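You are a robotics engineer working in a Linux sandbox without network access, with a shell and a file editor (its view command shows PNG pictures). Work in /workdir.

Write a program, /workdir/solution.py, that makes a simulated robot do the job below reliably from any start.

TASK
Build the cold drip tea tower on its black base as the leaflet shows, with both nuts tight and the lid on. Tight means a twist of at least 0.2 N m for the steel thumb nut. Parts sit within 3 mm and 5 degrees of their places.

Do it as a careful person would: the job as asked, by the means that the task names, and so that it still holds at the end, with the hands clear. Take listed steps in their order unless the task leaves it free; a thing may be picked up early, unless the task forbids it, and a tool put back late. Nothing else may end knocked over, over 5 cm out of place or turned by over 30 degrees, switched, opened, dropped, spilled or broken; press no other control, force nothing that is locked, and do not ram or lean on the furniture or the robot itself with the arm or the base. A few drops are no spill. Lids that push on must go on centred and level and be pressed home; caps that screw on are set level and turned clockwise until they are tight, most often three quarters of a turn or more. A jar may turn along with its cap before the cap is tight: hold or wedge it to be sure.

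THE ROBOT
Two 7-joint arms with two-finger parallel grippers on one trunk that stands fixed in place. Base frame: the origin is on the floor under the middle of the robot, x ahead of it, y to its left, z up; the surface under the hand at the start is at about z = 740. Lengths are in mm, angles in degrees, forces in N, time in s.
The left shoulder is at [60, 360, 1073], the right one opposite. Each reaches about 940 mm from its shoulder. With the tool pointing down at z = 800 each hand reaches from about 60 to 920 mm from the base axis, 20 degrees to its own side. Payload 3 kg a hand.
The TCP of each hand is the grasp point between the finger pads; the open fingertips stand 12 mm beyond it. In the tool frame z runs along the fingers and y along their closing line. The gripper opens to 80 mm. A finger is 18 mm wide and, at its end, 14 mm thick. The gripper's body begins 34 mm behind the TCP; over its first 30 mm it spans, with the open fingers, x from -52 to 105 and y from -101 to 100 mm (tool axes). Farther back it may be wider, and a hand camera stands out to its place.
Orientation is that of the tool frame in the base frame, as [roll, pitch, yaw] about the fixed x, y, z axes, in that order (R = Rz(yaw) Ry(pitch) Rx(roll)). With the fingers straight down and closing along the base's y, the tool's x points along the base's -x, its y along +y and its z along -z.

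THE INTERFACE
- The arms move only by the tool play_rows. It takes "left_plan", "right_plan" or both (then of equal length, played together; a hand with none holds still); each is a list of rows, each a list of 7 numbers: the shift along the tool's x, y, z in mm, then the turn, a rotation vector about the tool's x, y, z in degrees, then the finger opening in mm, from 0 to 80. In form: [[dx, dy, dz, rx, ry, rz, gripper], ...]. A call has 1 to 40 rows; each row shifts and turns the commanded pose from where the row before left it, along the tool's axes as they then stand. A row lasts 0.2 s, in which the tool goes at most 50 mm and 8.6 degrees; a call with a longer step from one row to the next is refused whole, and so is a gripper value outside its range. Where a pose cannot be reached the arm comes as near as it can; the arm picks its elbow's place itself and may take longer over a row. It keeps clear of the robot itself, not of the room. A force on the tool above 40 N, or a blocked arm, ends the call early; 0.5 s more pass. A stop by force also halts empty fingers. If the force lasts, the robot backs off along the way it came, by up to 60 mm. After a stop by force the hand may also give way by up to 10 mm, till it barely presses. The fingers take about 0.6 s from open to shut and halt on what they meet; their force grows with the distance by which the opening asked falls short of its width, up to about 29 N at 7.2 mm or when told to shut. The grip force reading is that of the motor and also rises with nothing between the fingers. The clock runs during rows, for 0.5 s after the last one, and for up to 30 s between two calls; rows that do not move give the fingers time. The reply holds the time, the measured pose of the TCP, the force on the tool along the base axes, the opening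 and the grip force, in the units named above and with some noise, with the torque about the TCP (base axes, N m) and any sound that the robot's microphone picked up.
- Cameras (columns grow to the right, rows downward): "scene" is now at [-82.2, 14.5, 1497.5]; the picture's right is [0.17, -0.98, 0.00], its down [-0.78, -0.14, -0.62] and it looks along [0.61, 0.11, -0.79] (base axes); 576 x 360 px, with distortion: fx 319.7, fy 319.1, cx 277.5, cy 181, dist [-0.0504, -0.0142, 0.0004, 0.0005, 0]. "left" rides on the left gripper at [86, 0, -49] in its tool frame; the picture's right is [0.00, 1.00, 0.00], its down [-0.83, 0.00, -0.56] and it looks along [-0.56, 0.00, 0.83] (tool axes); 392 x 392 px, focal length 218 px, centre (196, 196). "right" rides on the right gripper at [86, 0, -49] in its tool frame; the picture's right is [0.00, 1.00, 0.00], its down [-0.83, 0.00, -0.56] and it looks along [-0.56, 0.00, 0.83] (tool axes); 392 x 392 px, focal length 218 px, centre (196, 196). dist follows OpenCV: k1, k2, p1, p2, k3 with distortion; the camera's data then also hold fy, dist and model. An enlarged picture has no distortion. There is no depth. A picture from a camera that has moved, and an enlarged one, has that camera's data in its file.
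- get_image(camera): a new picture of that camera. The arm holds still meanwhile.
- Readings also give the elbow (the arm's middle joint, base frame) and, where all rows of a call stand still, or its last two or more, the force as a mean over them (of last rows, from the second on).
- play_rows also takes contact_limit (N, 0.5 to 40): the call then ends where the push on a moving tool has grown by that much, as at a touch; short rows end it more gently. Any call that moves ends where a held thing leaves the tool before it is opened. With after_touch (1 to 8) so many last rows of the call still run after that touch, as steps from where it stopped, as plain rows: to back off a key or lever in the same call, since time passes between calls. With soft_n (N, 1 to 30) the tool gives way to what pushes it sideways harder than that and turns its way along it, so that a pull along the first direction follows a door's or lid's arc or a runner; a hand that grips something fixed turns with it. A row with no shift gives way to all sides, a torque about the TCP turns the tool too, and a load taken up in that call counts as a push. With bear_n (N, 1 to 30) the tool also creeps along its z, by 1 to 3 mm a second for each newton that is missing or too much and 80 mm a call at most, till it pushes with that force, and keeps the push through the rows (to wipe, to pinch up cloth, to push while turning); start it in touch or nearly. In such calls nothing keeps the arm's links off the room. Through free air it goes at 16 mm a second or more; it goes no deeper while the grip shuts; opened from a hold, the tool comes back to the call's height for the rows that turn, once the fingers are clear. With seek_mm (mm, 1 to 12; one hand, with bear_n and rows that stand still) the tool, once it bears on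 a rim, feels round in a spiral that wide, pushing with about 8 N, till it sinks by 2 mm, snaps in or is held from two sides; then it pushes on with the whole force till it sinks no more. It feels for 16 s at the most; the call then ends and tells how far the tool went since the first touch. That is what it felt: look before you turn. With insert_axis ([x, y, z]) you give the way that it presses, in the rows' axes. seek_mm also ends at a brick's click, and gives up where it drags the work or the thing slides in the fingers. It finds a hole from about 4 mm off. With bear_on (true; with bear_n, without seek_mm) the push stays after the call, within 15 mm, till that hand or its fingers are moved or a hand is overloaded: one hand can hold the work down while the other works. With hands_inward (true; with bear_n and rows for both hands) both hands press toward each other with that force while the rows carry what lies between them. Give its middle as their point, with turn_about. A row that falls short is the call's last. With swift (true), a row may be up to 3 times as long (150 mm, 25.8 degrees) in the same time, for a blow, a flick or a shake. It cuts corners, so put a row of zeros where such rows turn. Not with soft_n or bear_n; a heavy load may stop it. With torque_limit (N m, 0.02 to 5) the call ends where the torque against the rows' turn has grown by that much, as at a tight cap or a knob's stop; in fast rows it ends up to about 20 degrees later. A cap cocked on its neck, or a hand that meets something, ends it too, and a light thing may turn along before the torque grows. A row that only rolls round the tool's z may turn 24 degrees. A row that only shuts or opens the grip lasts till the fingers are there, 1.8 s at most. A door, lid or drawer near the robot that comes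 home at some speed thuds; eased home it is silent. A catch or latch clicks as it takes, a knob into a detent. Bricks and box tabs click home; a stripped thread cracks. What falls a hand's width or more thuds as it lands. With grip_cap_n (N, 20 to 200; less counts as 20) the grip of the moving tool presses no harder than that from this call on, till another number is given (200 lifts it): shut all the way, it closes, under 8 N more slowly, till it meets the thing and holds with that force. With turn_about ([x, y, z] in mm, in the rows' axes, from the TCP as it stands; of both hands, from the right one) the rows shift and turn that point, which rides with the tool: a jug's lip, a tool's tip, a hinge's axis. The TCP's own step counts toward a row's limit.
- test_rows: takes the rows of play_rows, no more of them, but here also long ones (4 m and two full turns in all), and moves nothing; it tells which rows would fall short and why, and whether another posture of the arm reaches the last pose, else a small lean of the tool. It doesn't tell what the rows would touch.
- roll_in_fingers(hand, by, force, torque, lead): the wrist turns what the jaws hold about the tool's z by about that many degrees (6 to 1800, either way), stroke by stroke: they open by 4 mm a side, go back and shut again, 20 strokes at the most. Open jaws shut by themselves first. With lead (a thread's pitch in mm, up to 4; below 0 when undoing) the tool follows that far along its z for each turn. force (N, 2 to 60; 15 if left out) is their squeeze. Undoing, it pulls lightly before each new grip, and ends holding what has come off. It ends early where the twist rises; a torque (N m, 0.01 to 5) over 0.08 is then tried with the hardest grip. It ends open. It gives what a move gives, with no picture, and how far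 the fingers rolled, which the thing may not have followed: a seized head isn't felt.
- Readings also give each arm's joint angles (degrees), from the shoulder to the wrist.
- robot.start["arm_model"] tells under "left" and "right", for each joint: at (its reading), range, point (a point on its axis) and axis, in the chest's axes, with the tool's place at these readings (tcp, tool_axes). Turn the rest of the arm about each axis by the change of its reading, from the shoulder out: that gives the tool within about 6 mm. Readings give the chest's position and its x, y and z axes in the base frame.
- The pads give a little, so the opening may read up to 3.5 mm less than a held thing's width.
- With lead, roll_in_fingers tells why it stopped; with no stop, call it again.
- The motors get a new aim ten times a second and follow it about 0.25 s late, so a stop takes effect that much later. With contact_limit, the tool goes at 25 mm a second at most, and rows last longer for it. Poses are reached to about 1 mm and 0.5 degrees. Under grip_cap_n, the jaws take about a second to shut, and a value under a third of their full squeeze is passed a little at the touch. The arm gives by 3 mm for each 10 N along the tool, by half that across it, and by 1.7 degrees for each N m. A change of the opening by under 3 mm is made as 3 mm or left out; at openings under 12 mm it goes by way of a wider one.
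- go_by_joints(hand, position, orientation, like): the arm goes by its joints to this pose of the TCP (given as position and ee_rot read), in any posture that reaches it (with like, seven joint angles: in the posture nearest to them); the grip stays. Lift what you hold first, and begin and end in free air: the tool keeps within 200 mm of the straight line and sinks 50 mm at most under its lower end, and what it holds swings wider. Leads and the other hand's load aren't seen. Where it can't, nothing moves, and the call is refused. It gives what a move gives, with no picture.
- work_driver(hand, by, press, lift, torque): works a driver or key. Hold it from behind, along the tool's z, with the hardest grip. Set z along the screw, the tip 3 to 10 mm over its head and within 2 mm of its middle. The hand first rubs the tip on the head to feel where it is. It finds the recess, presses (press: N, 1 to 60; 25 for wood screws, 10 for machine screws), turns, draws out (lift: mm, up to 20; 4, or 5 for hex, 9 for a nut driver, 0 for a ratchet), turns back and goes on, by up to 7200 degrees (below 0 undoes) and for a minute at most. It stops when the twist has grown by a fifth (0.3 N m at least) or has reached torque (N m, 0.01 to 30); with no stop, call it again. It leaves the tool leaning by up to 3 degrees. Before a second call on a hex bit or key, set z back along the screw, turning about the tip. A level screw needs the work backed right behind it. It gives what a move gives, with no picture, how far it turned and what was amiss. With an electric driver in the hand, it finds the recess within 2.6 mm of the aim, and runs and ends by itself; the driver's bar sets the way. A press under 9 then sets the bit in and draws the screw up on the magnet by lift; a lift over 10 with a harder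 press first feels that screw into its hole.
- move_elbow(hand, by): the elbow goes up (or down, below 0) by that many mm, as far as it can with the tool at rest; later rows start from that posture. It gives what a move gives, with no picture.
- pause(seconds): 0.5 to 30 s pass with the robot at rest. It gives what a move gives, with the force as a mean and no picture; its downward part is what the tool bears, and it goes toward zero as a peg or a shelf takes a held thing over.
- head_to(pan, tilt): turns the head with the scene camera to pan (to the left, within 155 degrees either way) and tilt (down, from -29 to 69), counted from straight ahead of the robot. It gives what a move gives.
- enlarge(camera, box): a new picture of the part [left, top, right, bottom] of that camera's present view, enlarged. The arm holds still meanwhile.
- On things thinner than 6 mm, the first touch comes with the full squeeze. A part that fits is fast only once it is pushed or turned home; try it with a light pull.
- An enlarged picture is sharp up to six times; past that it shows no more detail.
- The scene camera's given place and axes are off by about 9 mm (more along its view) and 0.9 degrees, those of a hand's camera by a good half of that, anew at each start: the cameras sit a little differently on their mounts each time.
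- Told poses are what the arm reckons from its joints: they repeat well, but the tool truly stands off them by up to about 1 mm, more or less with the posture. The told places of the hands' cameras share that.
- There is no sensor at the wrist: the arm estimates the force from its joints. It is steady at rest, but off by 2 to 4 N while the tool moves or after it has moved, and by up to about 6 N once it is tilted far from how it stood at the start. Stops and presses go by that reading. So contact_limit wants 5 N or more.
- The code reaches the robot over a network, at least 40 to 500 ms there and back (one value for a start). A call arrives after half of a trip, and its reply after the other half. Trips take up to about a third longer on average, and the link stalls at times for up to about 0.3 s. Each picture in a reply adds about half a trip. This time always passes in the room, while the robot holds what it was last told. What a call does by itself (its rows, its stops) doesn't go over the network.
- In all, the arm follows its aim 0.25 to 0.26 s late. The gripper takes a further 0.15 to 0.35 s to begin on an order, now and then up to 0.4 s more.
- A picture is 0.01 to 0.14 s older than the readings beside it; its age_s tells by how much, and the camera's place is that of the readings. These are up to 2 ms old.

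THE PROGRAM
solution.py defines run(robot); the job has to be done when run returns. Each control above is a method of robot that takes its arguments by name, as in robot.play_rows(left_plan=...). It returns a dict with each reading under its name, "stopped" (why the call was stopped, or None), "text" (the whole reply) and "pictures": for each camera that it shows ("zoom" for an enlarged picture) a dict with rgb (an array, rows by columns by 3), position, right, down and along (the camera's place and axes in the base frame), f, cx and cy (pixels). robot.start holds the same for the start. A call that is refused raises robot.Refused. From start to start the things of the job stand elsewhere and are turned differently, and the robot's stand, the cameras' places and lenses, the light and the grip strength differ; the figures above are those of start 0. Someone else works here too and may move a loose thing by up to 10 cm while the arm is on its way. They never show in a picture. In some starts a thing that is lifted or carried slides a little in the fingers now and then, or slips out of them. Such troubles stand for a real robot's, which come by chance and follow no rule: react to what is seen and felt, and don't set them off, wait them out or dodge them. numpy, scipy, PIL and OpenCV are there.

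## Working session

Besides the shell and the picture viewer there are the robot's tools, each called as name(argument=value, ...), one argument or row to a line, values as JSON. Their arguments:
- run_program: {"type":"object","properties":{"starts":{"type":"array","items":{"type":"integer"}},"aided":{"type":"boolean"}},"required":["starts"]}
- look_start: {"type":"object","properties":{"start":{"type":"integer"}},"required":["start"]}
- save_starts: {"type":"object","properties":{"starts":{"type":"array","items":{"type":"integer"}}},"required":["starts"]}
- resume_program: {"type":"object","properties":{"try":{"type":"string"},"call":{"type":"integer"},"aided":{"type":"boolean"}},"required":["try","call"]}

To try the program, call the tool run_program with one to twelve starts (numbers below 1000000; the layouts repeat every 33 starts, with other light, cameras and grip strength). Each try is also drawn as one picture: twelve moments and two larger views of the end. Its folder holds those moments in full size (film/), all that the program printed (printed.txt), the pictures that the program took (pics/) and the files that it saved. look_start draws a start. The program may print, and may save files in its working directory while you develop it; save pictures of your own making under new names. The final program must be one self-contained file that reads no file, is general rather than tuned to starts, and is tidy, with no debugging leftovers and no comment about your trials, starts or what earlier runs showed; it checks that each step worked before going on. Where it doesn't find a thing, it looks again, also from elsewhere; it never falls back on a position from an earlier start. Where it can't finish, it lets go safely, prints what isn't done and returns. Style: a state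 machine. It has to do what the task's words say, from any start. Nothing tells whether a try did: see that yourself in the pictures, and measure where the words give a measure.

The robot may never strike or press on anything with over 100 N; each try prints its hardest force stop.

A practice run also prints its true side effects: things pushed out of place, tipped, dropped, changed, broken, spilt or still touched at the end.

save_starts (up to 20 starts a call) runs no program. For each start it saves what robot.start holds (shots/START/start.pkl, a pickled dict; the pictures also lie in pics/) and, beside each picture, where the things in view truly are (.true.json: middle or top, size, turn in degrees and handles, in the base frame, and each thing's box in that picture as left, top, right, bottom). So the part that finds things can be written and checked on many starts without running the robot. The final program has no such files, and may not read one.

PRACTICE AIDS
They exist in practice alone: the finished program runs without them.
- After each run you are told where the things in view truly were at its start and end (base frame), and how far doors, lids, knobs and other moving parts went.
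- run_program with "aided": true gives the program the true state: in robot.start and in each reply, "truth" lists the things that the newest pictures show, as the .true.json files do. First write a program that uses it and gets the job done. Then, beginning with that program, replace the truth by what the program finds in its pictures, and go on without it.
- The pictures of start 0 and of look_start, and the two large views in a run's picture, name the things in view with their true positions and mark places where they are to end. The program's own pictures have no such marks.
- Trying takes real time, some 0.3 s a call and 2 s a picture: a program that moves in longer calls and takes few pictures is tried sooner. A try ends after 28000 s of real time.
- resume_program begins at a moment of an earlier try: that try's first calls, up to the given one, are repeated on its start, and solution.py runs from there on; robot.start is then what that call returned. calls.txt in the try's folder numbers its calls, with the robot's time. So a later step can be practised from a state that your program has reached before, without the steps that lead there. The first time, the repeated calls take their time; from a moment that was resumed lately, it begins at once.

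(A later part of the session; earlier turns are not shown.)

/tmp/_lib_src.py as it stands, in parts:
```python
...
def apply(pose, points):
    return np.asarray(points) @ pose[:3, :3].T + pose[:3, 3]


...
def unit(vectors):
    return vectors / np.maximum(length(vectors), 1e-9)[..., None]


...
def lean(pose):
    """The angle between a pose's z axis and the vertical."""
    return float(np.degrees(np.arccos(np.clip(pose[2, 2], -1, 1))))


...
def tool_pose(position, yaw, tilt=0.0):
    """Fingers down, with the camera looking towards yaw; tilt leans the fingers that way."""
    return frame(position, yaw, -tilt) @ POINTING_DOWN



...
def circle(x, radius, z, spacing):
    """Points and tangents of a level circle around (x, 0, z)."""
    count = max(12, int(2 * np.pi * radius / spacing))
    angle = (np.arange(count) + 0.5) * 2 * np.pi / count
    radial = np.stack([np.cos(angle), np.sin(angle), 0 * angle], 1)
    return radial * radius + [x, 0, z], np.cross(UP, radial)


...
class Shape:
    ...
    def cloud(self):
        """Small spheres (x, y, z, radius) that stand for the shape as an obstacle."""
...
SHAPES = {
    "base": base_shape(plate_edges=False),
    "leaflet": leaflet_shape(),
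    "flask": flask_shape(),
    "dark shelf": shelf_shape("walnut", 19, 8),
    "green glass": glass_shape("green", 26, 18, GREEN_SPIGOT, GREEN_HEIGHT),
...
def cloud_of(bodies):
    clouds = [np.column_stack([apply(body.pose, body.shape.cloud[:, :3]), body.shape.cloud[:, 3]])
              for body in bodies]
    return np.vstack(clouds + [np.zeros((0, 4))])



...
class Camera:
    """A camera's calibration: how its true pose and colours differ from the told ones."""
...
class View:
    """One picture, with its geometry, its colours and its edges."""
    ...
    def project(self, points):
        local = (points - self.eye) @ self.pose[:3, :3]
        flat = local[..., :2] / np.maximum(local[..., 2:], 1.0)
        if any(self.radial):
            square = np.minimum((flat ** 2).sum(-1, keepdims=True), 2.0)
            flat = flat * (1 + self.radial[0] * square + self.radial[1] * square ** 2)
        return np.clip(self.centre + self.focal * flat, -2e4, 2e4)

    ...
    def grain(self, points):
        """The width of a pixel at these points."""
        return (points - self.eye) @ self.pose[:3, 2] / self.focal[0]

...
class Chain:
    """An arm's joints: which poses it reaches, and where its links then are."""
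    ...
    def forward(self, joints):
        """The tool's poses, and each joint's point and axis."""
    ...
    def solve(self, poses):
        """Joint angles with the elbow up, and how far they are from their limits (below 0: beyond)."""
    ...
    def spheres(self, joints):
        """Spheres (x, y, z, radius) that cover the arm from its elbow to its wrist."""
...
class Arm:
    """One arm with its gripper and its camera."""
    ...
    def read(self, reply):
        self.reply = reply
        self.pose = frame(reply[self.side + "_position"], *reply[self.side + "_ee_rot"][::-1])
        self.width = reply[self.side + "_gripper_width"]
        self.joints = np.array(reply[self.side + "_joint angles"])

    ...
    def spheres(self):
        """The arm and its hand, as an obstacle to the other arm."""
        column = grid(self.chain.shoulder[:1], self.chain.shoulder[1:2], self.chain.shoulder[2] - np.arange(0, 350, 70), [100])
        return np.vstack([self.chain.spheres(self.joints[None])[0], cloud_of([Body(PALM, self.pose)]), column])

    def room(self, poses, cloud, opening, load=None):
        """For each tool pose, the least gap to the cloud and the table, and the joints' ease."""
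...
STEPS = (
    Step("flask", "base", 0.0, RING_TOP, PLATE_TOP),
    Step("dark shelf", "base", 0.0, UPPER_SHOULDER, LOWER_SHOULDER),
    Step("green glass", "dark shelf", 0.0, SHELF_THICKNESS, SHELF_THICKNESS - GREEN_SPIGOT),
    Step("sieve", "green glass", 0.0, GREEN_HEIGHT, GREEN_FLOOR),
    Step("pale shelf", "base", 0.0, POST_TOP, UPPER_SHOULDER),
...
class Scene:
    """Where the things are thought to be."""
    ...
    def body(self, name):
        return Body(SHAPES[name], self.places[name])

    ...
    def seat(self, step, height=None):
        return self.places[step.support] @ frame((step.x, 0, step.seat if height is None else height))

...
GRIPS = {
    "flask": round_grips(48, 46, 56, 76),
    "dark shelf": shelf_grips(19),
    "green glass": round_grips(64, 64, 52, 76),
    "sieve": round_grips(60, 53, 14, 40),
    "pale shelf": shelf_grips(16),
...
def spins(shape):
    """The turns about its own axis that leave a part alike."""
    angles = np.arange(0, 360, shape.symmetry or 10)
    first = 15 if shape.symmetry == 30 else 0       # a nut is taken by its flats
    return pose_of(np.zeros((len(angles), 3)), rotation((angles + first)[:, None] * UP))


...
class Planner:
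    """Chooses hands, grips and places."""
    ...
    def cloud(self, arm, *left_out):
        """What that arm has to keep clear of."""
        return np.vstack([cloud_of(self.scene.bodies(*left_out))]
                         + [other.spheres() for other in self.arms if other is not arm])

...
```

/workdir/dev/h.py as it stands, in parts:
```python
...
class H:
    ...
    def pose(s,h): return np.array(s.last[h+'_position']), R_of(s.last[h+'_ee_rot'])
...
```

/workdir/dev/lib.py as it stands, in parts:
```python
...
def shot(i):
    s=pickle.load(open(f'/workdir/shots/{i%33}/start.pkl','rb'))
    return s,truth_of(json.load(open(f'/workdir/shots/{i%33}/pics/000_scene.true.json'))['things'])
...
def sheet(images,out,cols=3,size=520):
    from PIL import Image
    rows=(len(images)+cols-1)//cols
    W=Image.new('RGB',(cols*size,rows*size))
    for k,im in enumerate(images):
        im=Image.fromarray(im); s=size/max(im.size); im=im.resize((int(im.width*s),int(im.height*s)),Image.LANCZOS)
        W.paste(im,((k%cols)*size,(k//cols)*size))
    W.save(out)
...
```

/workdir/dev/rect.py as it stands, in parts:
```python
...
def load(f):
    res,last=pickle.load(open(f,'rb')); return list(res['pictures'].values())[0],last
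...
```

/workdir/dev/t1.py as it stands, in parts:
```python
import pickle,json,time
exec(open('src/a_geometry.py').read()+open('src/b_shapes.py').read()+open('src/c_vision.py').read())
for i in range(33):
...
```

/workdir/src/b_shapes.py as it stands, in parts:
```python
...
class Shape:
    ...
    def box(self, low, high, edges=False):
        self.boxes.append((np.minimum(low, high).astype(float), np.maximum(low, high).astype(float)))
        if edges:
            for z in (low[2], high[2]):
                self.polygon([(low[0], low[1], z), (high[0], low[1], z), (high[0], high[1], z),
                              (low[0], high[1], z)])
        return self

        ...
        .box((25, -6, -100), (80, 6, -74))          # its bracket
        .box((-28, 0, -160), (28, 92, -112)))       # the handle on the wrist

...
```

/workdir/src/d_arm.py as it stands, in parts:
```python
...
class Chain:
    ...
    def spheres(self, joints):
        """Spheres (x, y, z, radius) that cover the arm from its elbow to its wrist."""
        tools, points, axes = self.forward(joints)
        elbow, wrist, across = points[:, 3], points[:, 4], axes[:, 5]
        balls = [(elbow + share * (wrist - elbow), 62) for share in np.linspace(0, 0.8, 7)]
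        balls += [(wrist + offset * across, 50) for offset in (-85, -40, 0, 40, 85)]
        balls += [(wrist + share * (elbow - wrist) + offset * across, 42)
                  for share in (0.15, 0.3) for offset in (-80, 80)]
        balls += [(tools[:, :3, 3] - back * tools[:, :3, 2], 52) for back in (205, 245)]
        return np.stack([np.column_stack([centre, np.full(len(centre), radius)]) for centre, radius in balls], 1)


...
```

View /workdir/v/m.png

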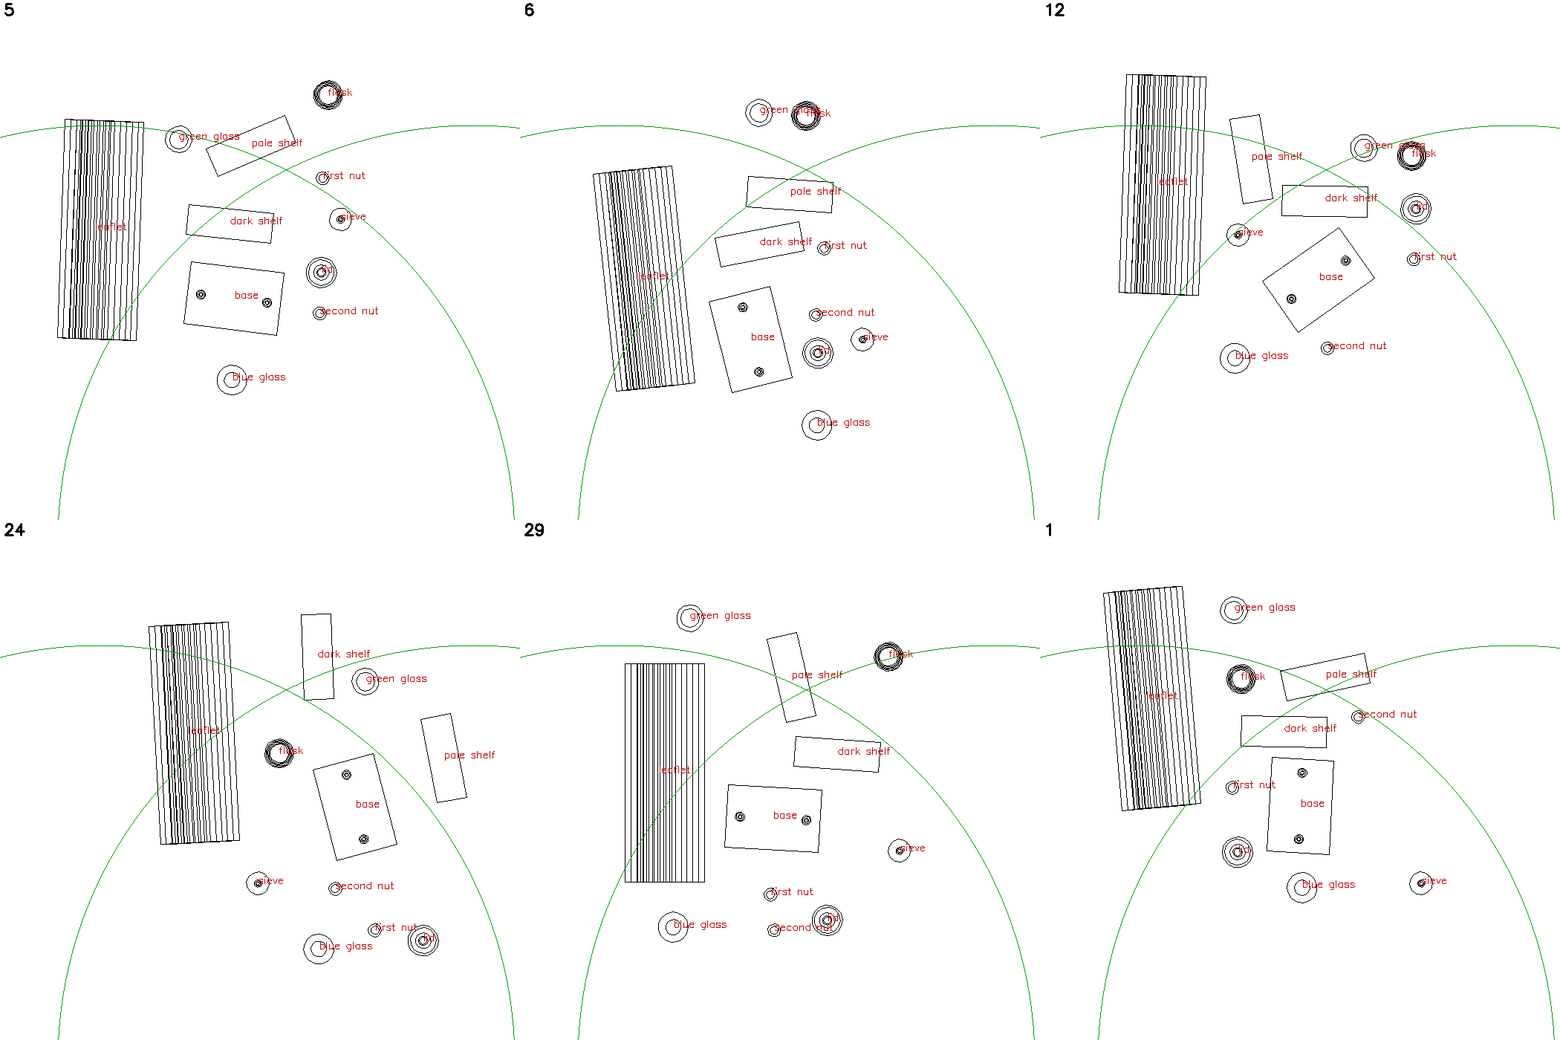

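```bash
cd /workdir && cat > dev/t6.py <<'E'
exec(open('/workdir/dev/lib.py').read())
s,T=shot(0)
class R: start=s
ims=[]
def draw(v,reading,sides,scale=2):
    im=cv2.resize(v.rgb,None,fx=scale,fy=scale,interpolation=cv2.INTER_CUBIC).copy()
    for side in sides:
        ch=Chain(R.start,side); j=np.array(reading[side+'_joint angles'])[None]
        for b in ch.spheres(j)[0]:
            g=v.grain(b[:3])
            if g>0.1: cv2.circle(im,tuple((v.project(b[:3])*scale).astype(int).tolist()),int(b[3]/g*scale),(255,0,255),1)
        t,p,a=ch.forward(j)
        cv2.arrowedLine(im,tuple((v.project(p[0,5])*scale).astype(int).tolist()),tuple((v.project(p[0,5]+100*a[0,5])*scale).astype(int).tolist()),(0,255,0),2)
    return im
for i in range(5):
    res,last=pickle.load(open(f'runs/006_start0/hand{i}_full.pkl','rb'))
    k=list(res['pictures'])[0]; v=View(res['pictures'][k],Camera())
    ims.append(draw(v,last,['left' if k=='right' else 'right']))
ims.append(draw(View(s['pictures']['scene'],Camera()),s,['left','right']))
sheet(ims,'v/m.png',3,620)
E
python3 dev/t6.py
```

```text
(no output)
```

View /workdir/v/m.png

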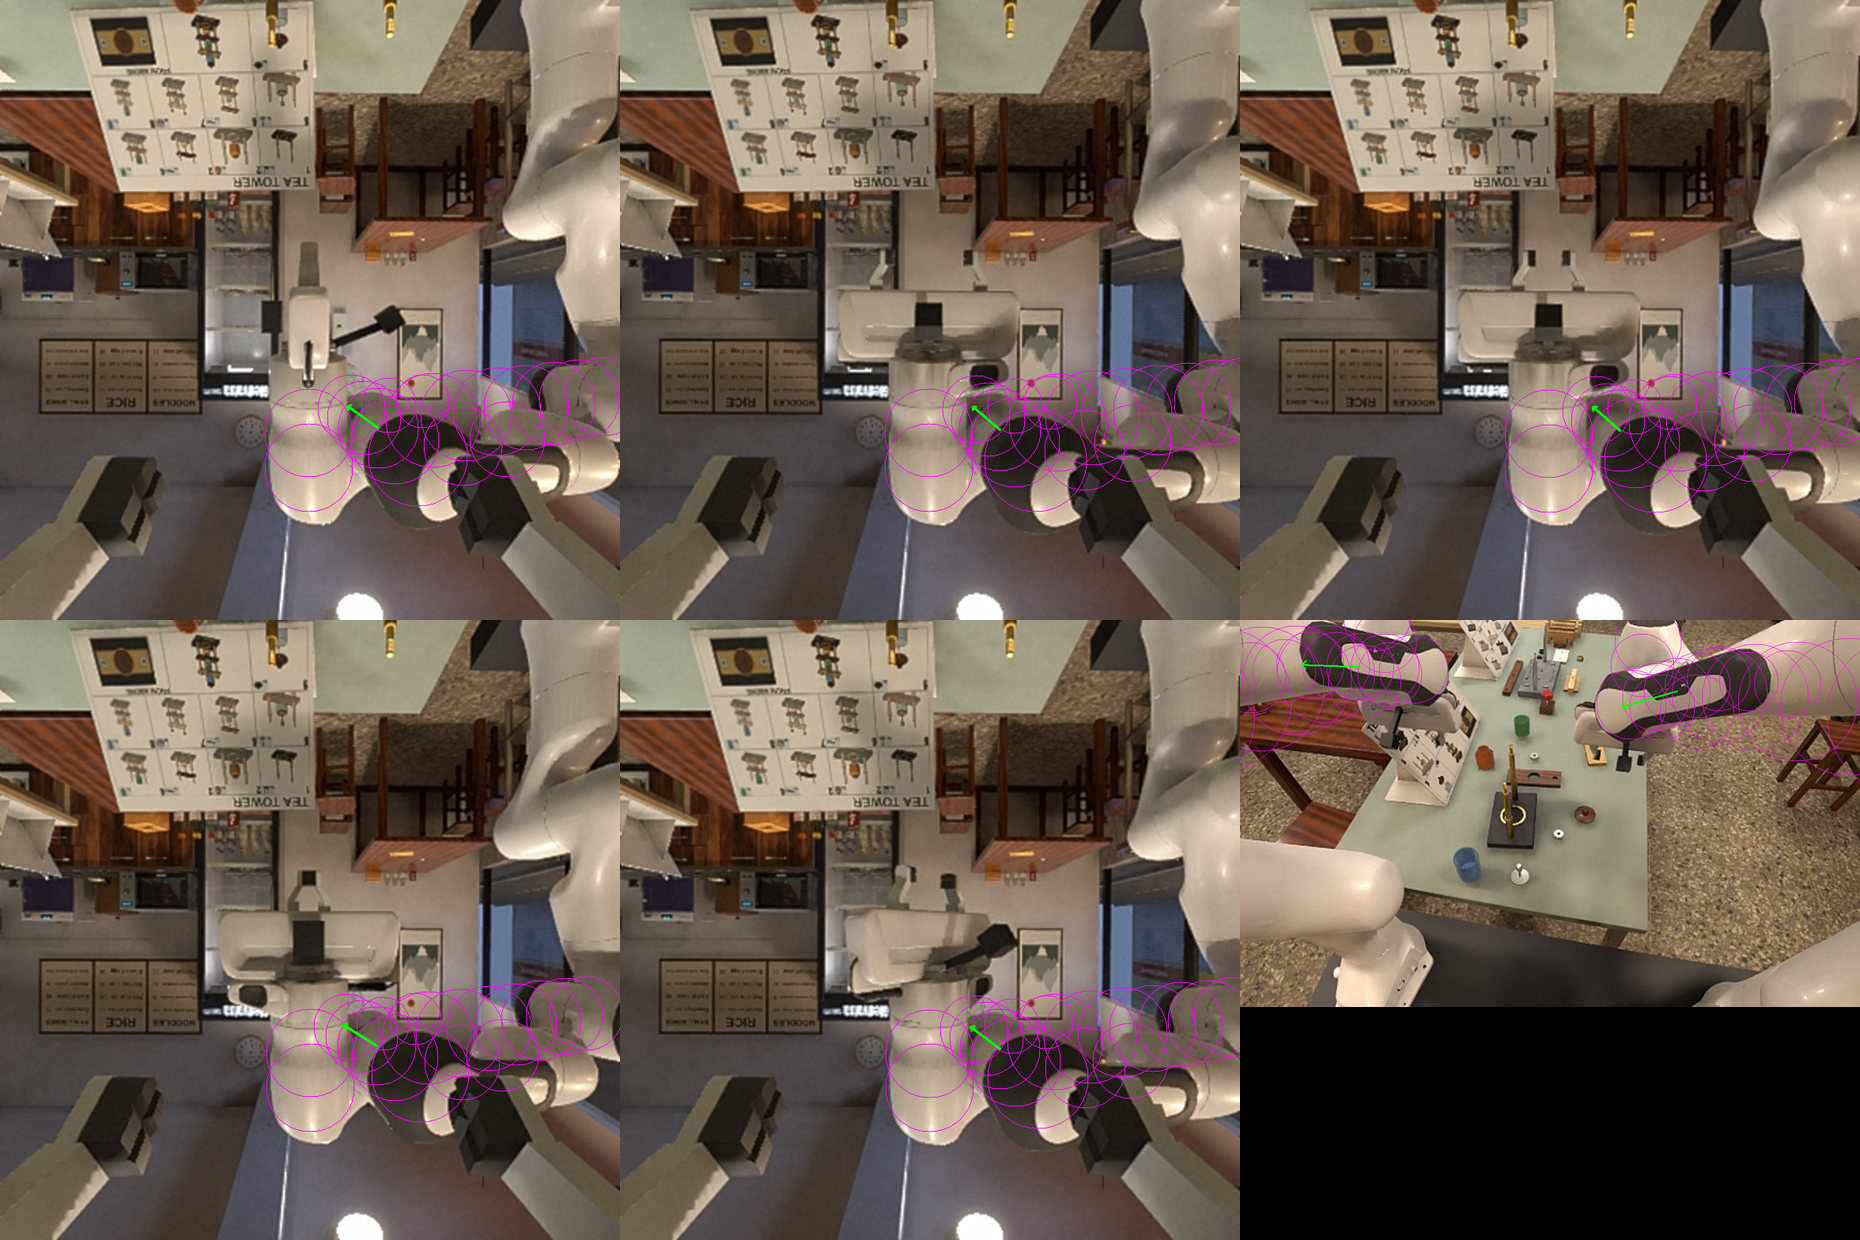

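```bash
cd /workdir && python3 - <<'E'
s=open('src/d_arm.py').read()
a=s.index('        elbow, wrist, across'); b=s.index('        return np.stack([np.column_stack([centre')
s=s[:a]+'''        elbow, wrist, inwards = points[:, 3], points[:, 4], self.sense * axes[:, 5]
        forearm = unit(axes[:, 4] * np.sign(((elbow - wrist) * axes[:, 4]).sum(1, keepdims=True)))
        # Each is given by how far it lies back along the forearm and aside of it, and by its radius.
        balls = [(wrist + back * forearm + aside * inwards, radius) for back, aside, radius in (
            (0, -8, 50), (0, 25, 50), (0, 60, 51), (0, 92, 50), (45, 92, 48), (90, 85, 46), (135, 70, 48),
            (175, 40, 58), (215, 15, 62), (255, 0, 62), (300, 0, 62), (345, 0, 62))]
        balls += [(elbow, 85)] + [(tools[:, :3, 3] - back * tools[:, :3, 2], 48) for back in (180, 210, 245)]
        balls.append(((balls[0][0] + balls[-2][0]) / 2, 48))
'''+s[b:]
open('src/d_arm.py','w').write(s)
s=open('src/b_shapes.py').read()
s=s.replace(".box((-28, 0, -160), (28, 92, -112)))       # the handle on the wrist",".box((-28, -92, -160), (28, 92, -112)))     # the handle on the wrist, on either side")
open('src/b_shapes.py','w').write(s)
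E
python3 dev/t6.py; python3 dev/t5.py
```

```text
0 6s flask:l20/60>12/25 dark s:l40/53*R(w58,x60,t18) green :l60/35>20/25 sieve:r34/46>0/68 pale s:r43/30*R(w58,x0,t18) first :l26/49>4/18 second:r35/50>4/52 blue g:r46/53>46/64 lid:r60/54>9/61
1 20s flask:l38/37>12/50 dark s:l19/51*R(w58,x60,t33) green :l31/9*R(w52,x0,t45) sieve:l60/61>0/54 pale s:l27/35*R(w58,x60,t33) first :l12/55*R(w25,x0,t15) second:r31/44*R(w25,x0,t30) blue g:r24/42>46/71 lid:l36/28>9/60
2 15s flask:l39/30*R(w56,x0,t15) dark s:r47/48>6/65 green :l22/18*R(w52,x0,t45) sieve:r24/52>0/70 pale s:r24/35>16/67 first :r26/52>4/64 second:l28/51*R(w25,x0,t30) blue g:r43/44>46/70 lid:r60/41>9/67
3 13s flask:r34/9*R(w56,x0,t30) dark s:l9/33>6/45 green :l47/30*R(w52,x0,t15) sieve:r33/62>0/47 pale s:r48/37>16/45 first :l50/58>4/43 second:l31/46*R(w25,x0,t30) blue g:r49/51>46/50 lid:r34/47>9/53
4 9s flask:r45/42>12/61 dark s:l25/52*R(w58,x60,t18) green :l43/28*R(w52,x0,t30) sieve:r60/55>0/66 pale s:l35/40>16/28 first :l46/26>4/18 second:r24/28>4/62 blue g:r60/23>46/42 lid:l60/40>9/34
5 4s flask: !!neither hand can get at it dark s:l3/50>6/48 green :l41/22>20/43 sieve:r50/42>0/71 pale s:l46/28*R(w58,x-60,t0) first :r42/36>4/61 second:r17/45>4/56 blue g:r60/49>46/68 lid:r18/58>9/66
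6 12s flask:r14/11*R(w56,x0,t45) dark shelf: !!neither hand can get at it green :l35/24*R(w52,x0,t30) sieve:l53/39>0/30 pale s:l48/43>16/34 first :r37/54>4/47 second:r11/50>4/50 blue g:l53/26>41/34 lid:r37/38>9/66
7 7s flask:l60/36*R(w56,x0,t15) dark s:r38/37>6/59 green :l48/63>20/17 sieve:r60/43>0/57 pale s:l32/30>16/20 first :l50/50>4/10 second:r28/52>4/39 blue g:r18/46>46/52 lid:r45/42>9/50
8 7s flask:l29/48>12/37 dark s:l48/46>6/39 green :r60/47>20/60 sieve:r6/53>0/59 pale s:l41/30*R(w58,x0,t18) first :l20/56*R(w25,x0,t30) second:r42/56>4/62 blue g:r60/44>46/55 lid:r42/25>9/52
9 7s flask:l48/28*R(w56,x0,t15) dark s:l34/36>6/44 green :l47/41>20/42 sieve:l40/57>0/42 pale s:r48/44>16/45 first :l50/54>4/54 second:l23/50>4/35 blue g:r40/45>46/45 lid:r37/23>9/47
10 10s flask:l44/32*R(w56,x0,t15) dark s:r12/37>6/66 green :l48/37>20/31 sieve:l33/15>0/32 pale s:l48/45>16/36 first :l49/46>4/37 second:l28/53*R(w25,x0,t15) blue g:r60/44>41/70 lid:r55/49>9/67
11 9s flask:r43/57>12/51 dark s:r48/41>6/59 green :l46/35*R(w52,x0,t30) sieve:r51/39>0/67 pale s:l42/42>16/37 first :r50/39>4/51 second:l37/53*R(w25,x0,t15) blue g:r60/44>46/41 lid:l60/30>9/40
12 20s flask:r28/34>12/64 dark shelf: !!neither hand can get at it green :r43/30*R(w52,x0,t15) sieve:r33/19>0/64 pale s:l21/26>16/60 first :r36/54>4/66 second:l36/43>4/49 blue g:r46/63>46/68 lid:r45/53*R(w18,x0,t15)
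13 12s flask:l40/26*R(w56,x0,t30) dark s:r28/39*R(w66,x49,t12) green :r54/19*R(w52,x0,t30) sieve:r25/60>0/45 pale s:r48/38>16/43 first :l43/36>4/41 second:r20/58>4/55 blue g:l39/41>46/54 lid:r42/25>9/52
14 12s flask:r44/7>12/53 dark s:l18/44*R(w66,x49,t12) green :l38/23*R(w52,x0,t30) sieve:r47/25>0/53 pale s:l34/36>16/40 first :l38/28*R(w25,x0,t15) second:l25/27>4/54 blue g:l41/56>46/44 lid:r23/50>9/60
15 12s flask:r40/48>12/36 dark s:r32/43*R(w58,x60,t18) green :r41/36*R(w52,x0,t15) sieve:l25/48>0/64 pale s:r48/52>16/39 first :r13/51*R(w25,x0,t45) second:r43/30>4/49 blue g:l51/57>46/67 lid:l29/35>9/70
16 3s flask:l52/32>12/42 dark s:l48/55>6/44 green :l60/19>20/42 sieve:l14/24>0/42 pale s:r48/23>16/70 first :r50/56>4/57 second:r31/47>4/64 blue g:r34/41>46/70 lid:r60/22>9/72
17 8s flask:r54/33*R(w56,x0,t30) dark s:l31/23>6/46 green :r60/15>20/44 sieve:l29/25>0/42 pale s:r48/49>16/47 first :r41/59>4/39 second:r13/31>4/35 blue g:l45/61>46/46 lid:l47/41>9/49
18 5s flask:r60/51>12/60 dark s:l48/43>6/51 green :l3/41>20/54 sieve:l30/50>0/54 pale s:r27/35*R(w58,x60,t33) first :r50/53>4/62 second:r20/58>4/57 blue g:l60/52>46/58 lid:l15/53>9/60
19 7s flask:l47/43>12/55 dark s:r25/58>6/39 green :l60/20>20/55 sieve:r60/43>0/43 pale s:r48/36>16/46 first :r13/58*R(w25,x0,t45) second:l25/20>4/64 blue g:l39/55>46/59 lid:r38/29>9/49
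20 7s flask:l50/32>9/57 dark s:l47/42*R(w58,x60,t0) green :r34/23*R(w52,x0,t45) sieve:l35/34>0/67 pale s:l4/36>16/65 first :l42/25>4/45 second:r19/45>4/17 blue g:l60/40>46/48 lid:r40/51>9/22
21 9s flask:l21/18*R(w56,x0,t30) dark s:r48/39>6/35 green :l58/34*R(w52,x0,t15) sieve:r6/60>0/33 pale s:l48/38>16/43 first :r12/50>4/44 second:l33/58>4/50 blue g:r43/57>41/37 lid:l40/39>9/45
22 11s flask:l37/38>12/42 dark s:l31/51*R(w58,x30,t18) green :l22/15*R(w52,x0,t45) sieve:r47/52>0/61 pale s:r35/3>16/59 first :r31/40*R(w25,x0,t30) second:r40/38>4/69 blue g:r60/63>46/65 lid:l3/43>9/48
23 8s flask:l33/45>12/44 dark s:l27/54*R(w58,x60,t33) green :l41/13*R(w52,x0,t30) sieve:l50/52>0/44 pale s:r48/44>16/55 first :r13/54>4/45 second:r50/29>4/72 blue g:r53/44>46/60 lid:r45/26>9/62
24 5s flask:r34/51>10/45 dark s:r12/9*R(w65,x49,t0) green :r34/38>20/44 sieve:r42/45>0/45 pale s:r44/57>16/45 first :l32/30>4/49 second:l23/52>4/48 blue g:l60/32>46/57 lid:l38/44>9/55
25 14s flask:l25/35*R(w56,x0,t30) dark s:l48/52>6/58 green :l30/33*R(w52,x0,t45) sieve:r60/35>0/48 pale s:r11/11*R(w70,x47,t22) first :l6/48>4/47 second:l16/25>4/70 blue g:r60/46>41/42 lid:r39/38>9/39
26 14s flask:r60/21*R(w56,x0,t30) dark s:r48/54>6/54 green :l37/33*R(w52,x0,t30) sieve:r49/48>0/58 pale s:l4/48>16/38 first :r49/34>4/51 second:l5/53*R(w25,x0,t30) blue g:r60/45>46/62 lid:l60/47>9/41
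27 9s flask:r46/36*R(w56,x0,t15) dark s:l14/48*R(w58,x60,t18) green :r60/62>20/65 sieve:l60/53>0/48 pale s:l14/31*R(w58,x-30,t18) first :r50/59>4/57 second:l41/47>4/62 blue g:r46/39>46/69 lid:r45/39>9/71
28 13s flask:r60/36*R(w56,x0,t15) dark s:l37/46>6/35 green :l51/36*R(w52,x0,t30) sieve:l46/28>0/32 pale s:l22/39>16/36 first :l50/50>4/41 second:l31/52*R(w25,x0,t30) blue g:r46/48>46/70 lid:r34/45>9/71
29 3s flask:r60/2>12/64 dark s:l16/39>6/51 green glass: !!neither hand can get at it sieve:l60/56>0/48 pale s:l20/7>16/53 first :r35/46>4/65 second:r45/37>4/57 blue g:r34/56>41/69 lid:l60/35>9/54
30 7s flask:r40/48>12/58 dark s:l20/52>6/53 green :r13/2*R(w52,x0,t45) sieve:r51/49>0/58 pale s:r13/29>16/55 first :l24/37>4/47 second:r9/60>4/71 blue g:l60/49>46/60 lid:l46/44>9/63
31 10s flask:l13/42>10/41 dark s:r43/47>6/56 green :l22/13*R(w52,x0,t45) sieve:l60/31>0/41 pale s:l44/32>16/40 first :r50/42>4/56 second:r10/39*R(w25,x0,t30) blue g:r51/57>46/57 lid:l47/57>9/47
32 7s flask:l18/30*R(w56,x0,t15) dark s:r39/26>6/60 green :l34/62>20/57 sieve:r23/53>0/67 pale s:l24/21>16/42 first :l32/30>4/54 second:r50/40>4/62 blue g:l43/63>46/40 lid:r41/40>9/69
```

View /workdir/v/m.png

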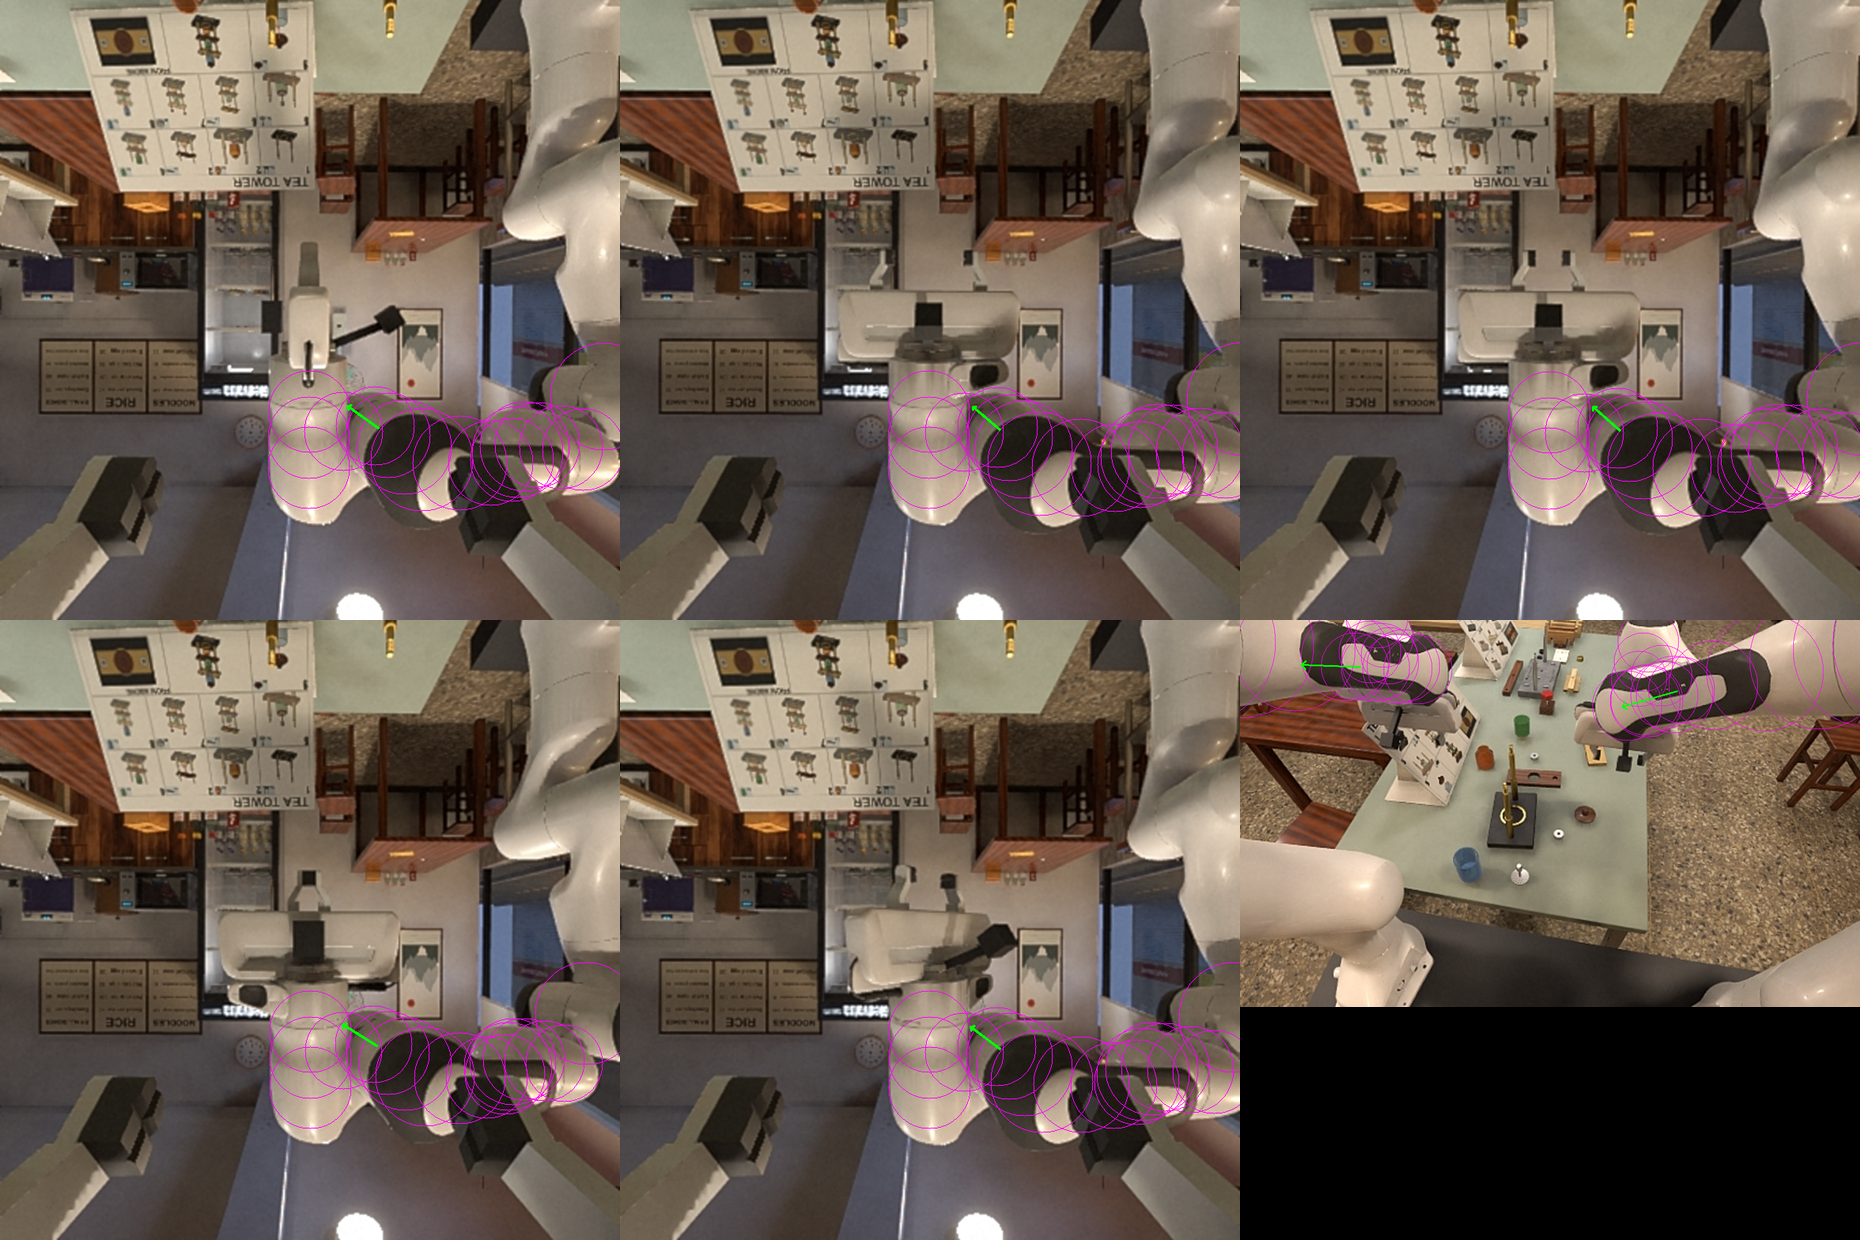

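```bash
cd /workdir && cat > dev/t7.py <<'E'
exec(open('/workdir/dev/lib.py').read())
def setup(i):
    s,T=shot(i)
    class R: start=s
    arms=[Arm(R,side) for side in ('left','right')]
    for a in arms:
        a.pose=a.aim=tool_pose((330,520*np.sign(a.chain.shoulder[1]),1150),0); a.joints=a.chain.solve(a.pose[None])[0][0]
    sc=Scene(); sc.places=dict(T)
    for n,p in T.items():
        if n!='leaflet': sc.ground+=list(apply(p,SHAPES[n].corners)[:,:2])
    return sc,arms,Planner(sc,arms)
if __name__=='__main__':
  for i,name in ((5,'flask'),(6,'dark shelf'),(12,'dark shelf'),(29,'green glass')):
    sc,arms,pl=setup(i)
    for st in STEPS:
        if st.part==name: break
        sc.places[st.part]=sc.seat(st); sc.built.append(st.part)
    rows=[]
    for a in arms:
        for g in GRIPS[name]:
            P=sc.places[name]@spins(SHAPES[name])@g.pose
            gaps,ease=a.room(P,pl.cloud(a,name),g.opening)
            for p,ga,e in zip(P,gaps,ease):
                if e>-8: rows.append((min(ga,e*3),a,g,p,ga,e))
    rows.sort(key=lambda r:-r[0])
    print(i,name,sc.places[name][:3,3])
    for _,a,g,p,ga,e in rows[:6]:
        per={n:round(float(a.room(p[None],cloud_of([sc.body(n)]),g.opening)[0][0])) for n in sc.places if n!=name}
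        print('  ',a.side,round(g.width),g.pose[:3,3],round(180-lean(p)),round(ga,1),round(e,1),a.chain.solve(p[None])[0][0],{k:v for k,v in per.items() if v<10})
E
python3 dev/t7.py
```

```text
5 flask [917. -81. 740.]
   right 56 [ 6.  0. 46.] 48 17.8 8.8 [  18.6    86.12    0.     38.79    8.42    7.18 -189.3 ] {}
   right 56 [ 6.  0. 46.] 48 -15.3 6.3 [  16.62   86.68    0.     36.29  -28.14   10.44 -147.83] {'sieve': -15}
   right 56 [ 6.  0. 46.] 48 -18.4 0.9 [  17.49   88.23    0.     30.91  -42.98   19.11 -126.74] {'sieve': -18}
   right 56 [ 0.  0. 46.] 45 60.0 -7.2 [  18.86   98.55    0.     29.    -26.37   28.49 -142.99] {}
6 dark shelf [630.  89. 740.]
   left 66 [49.12  1.   16.5 ] 12 16.0 48.6 [27.27 50.4   0.   88.72  9.58 50.74 31.58] {}
   left 66 [48.89  1.83 16.5 ] 22 15.7 43.4 [25.52 55.57  0.   78.24 14.26 64.87 28.33] {}
   right 66 [48.89  1.83 16.5 ] 22 15.7 22.0 [32.52 69.21  0.   51.99  8.03 79.5  18.59] {}
   right 66 [49.12  1.   16.5 ] 12 14.8 39.7 [33.63 59.28  0.   71.33  5.27 60.59 19.58] {}
   left 58 [ 0.  0. 17.] 18 11.9 52.1 [ 28.34  46.92   0.    95.36 -17.96  50.77 -37.64] {}
   left 65 [49.37  0.   16.5 ] 0 11.3 52.5 [28.85 46.48  0.   98.54  0.   34.97 39.86] {}
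12 dark shelf [713.   2. 740.]
   left 58 [60.  0. 17.] 18 30.1 30.2 [22.43 53.45  0.   86.43 28.64 36.87 88.84] {}
   left 58 [-60.   0.  17.] 18 21.9 45.6 [ 22.43  53.45   0.    86.44  28.64  36.87 -91.16] {}
   left 58 [60.  0. 17.] 33 15.0 45.1 [20.23 53.88  0.   86.64 52.48 40.41 67.85] {}
   left 58 [30.  0. 17.] 33 13.3 43.6 [22.6  55.43  0.   83.97 52.14 39.89 70.67] {}
   left 58 [ 0.  0. 17.] 33 7.7 41.8 [24.88 57.25  0.   80.82 51.47 39.53 73.75] {'base': 8}
   left 58 [-30.   0.  17.] 18 6.2 43.8 [ 24.59  55.24   0.    83.17  27.72  37.49 -87.95] {'base': 6}
29 green glass [911. 223. 740.]
   left 52 [ 0.  0. 64.] 30 -11.7 12.8 [ 11.47  75.69   0.    42.78 -29.22  41.67  59.16] {'leaflet': -12}
   left 52 [ 0.  0. 64.] 30 -12.0 12.7 [  11.47   75.73    0.     42.69  -29.2    41.71 -120.87] {'leaflet': -12}
   left 52 [ 0.  0. 64.] 30 -15.8 19.7 [  10.37   72.52    0.     49.74  -26.14   33.83 -131.82] {'leaflet': -16}
   left 52 [ 0.  0. 64.] 30 -15.8 19.8 [ 10.36  72.49   0.    49.8  -26.16  33.8   48.2 ] {'leaflet': -16}
   left 52 [ 0.  0. 64.] 45 -16.0 23.1 [ 11.18  71.46   0.    53.11 -58.86  32.22  85.33] {'leaflet': -16}
   left 52 [ 0.  0. 64.] 45 -16.0 23.1 [ 11.18  71.48   0.    53.08 -58.83  32.23 -94.7 ] {'leaflet': -16}
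```

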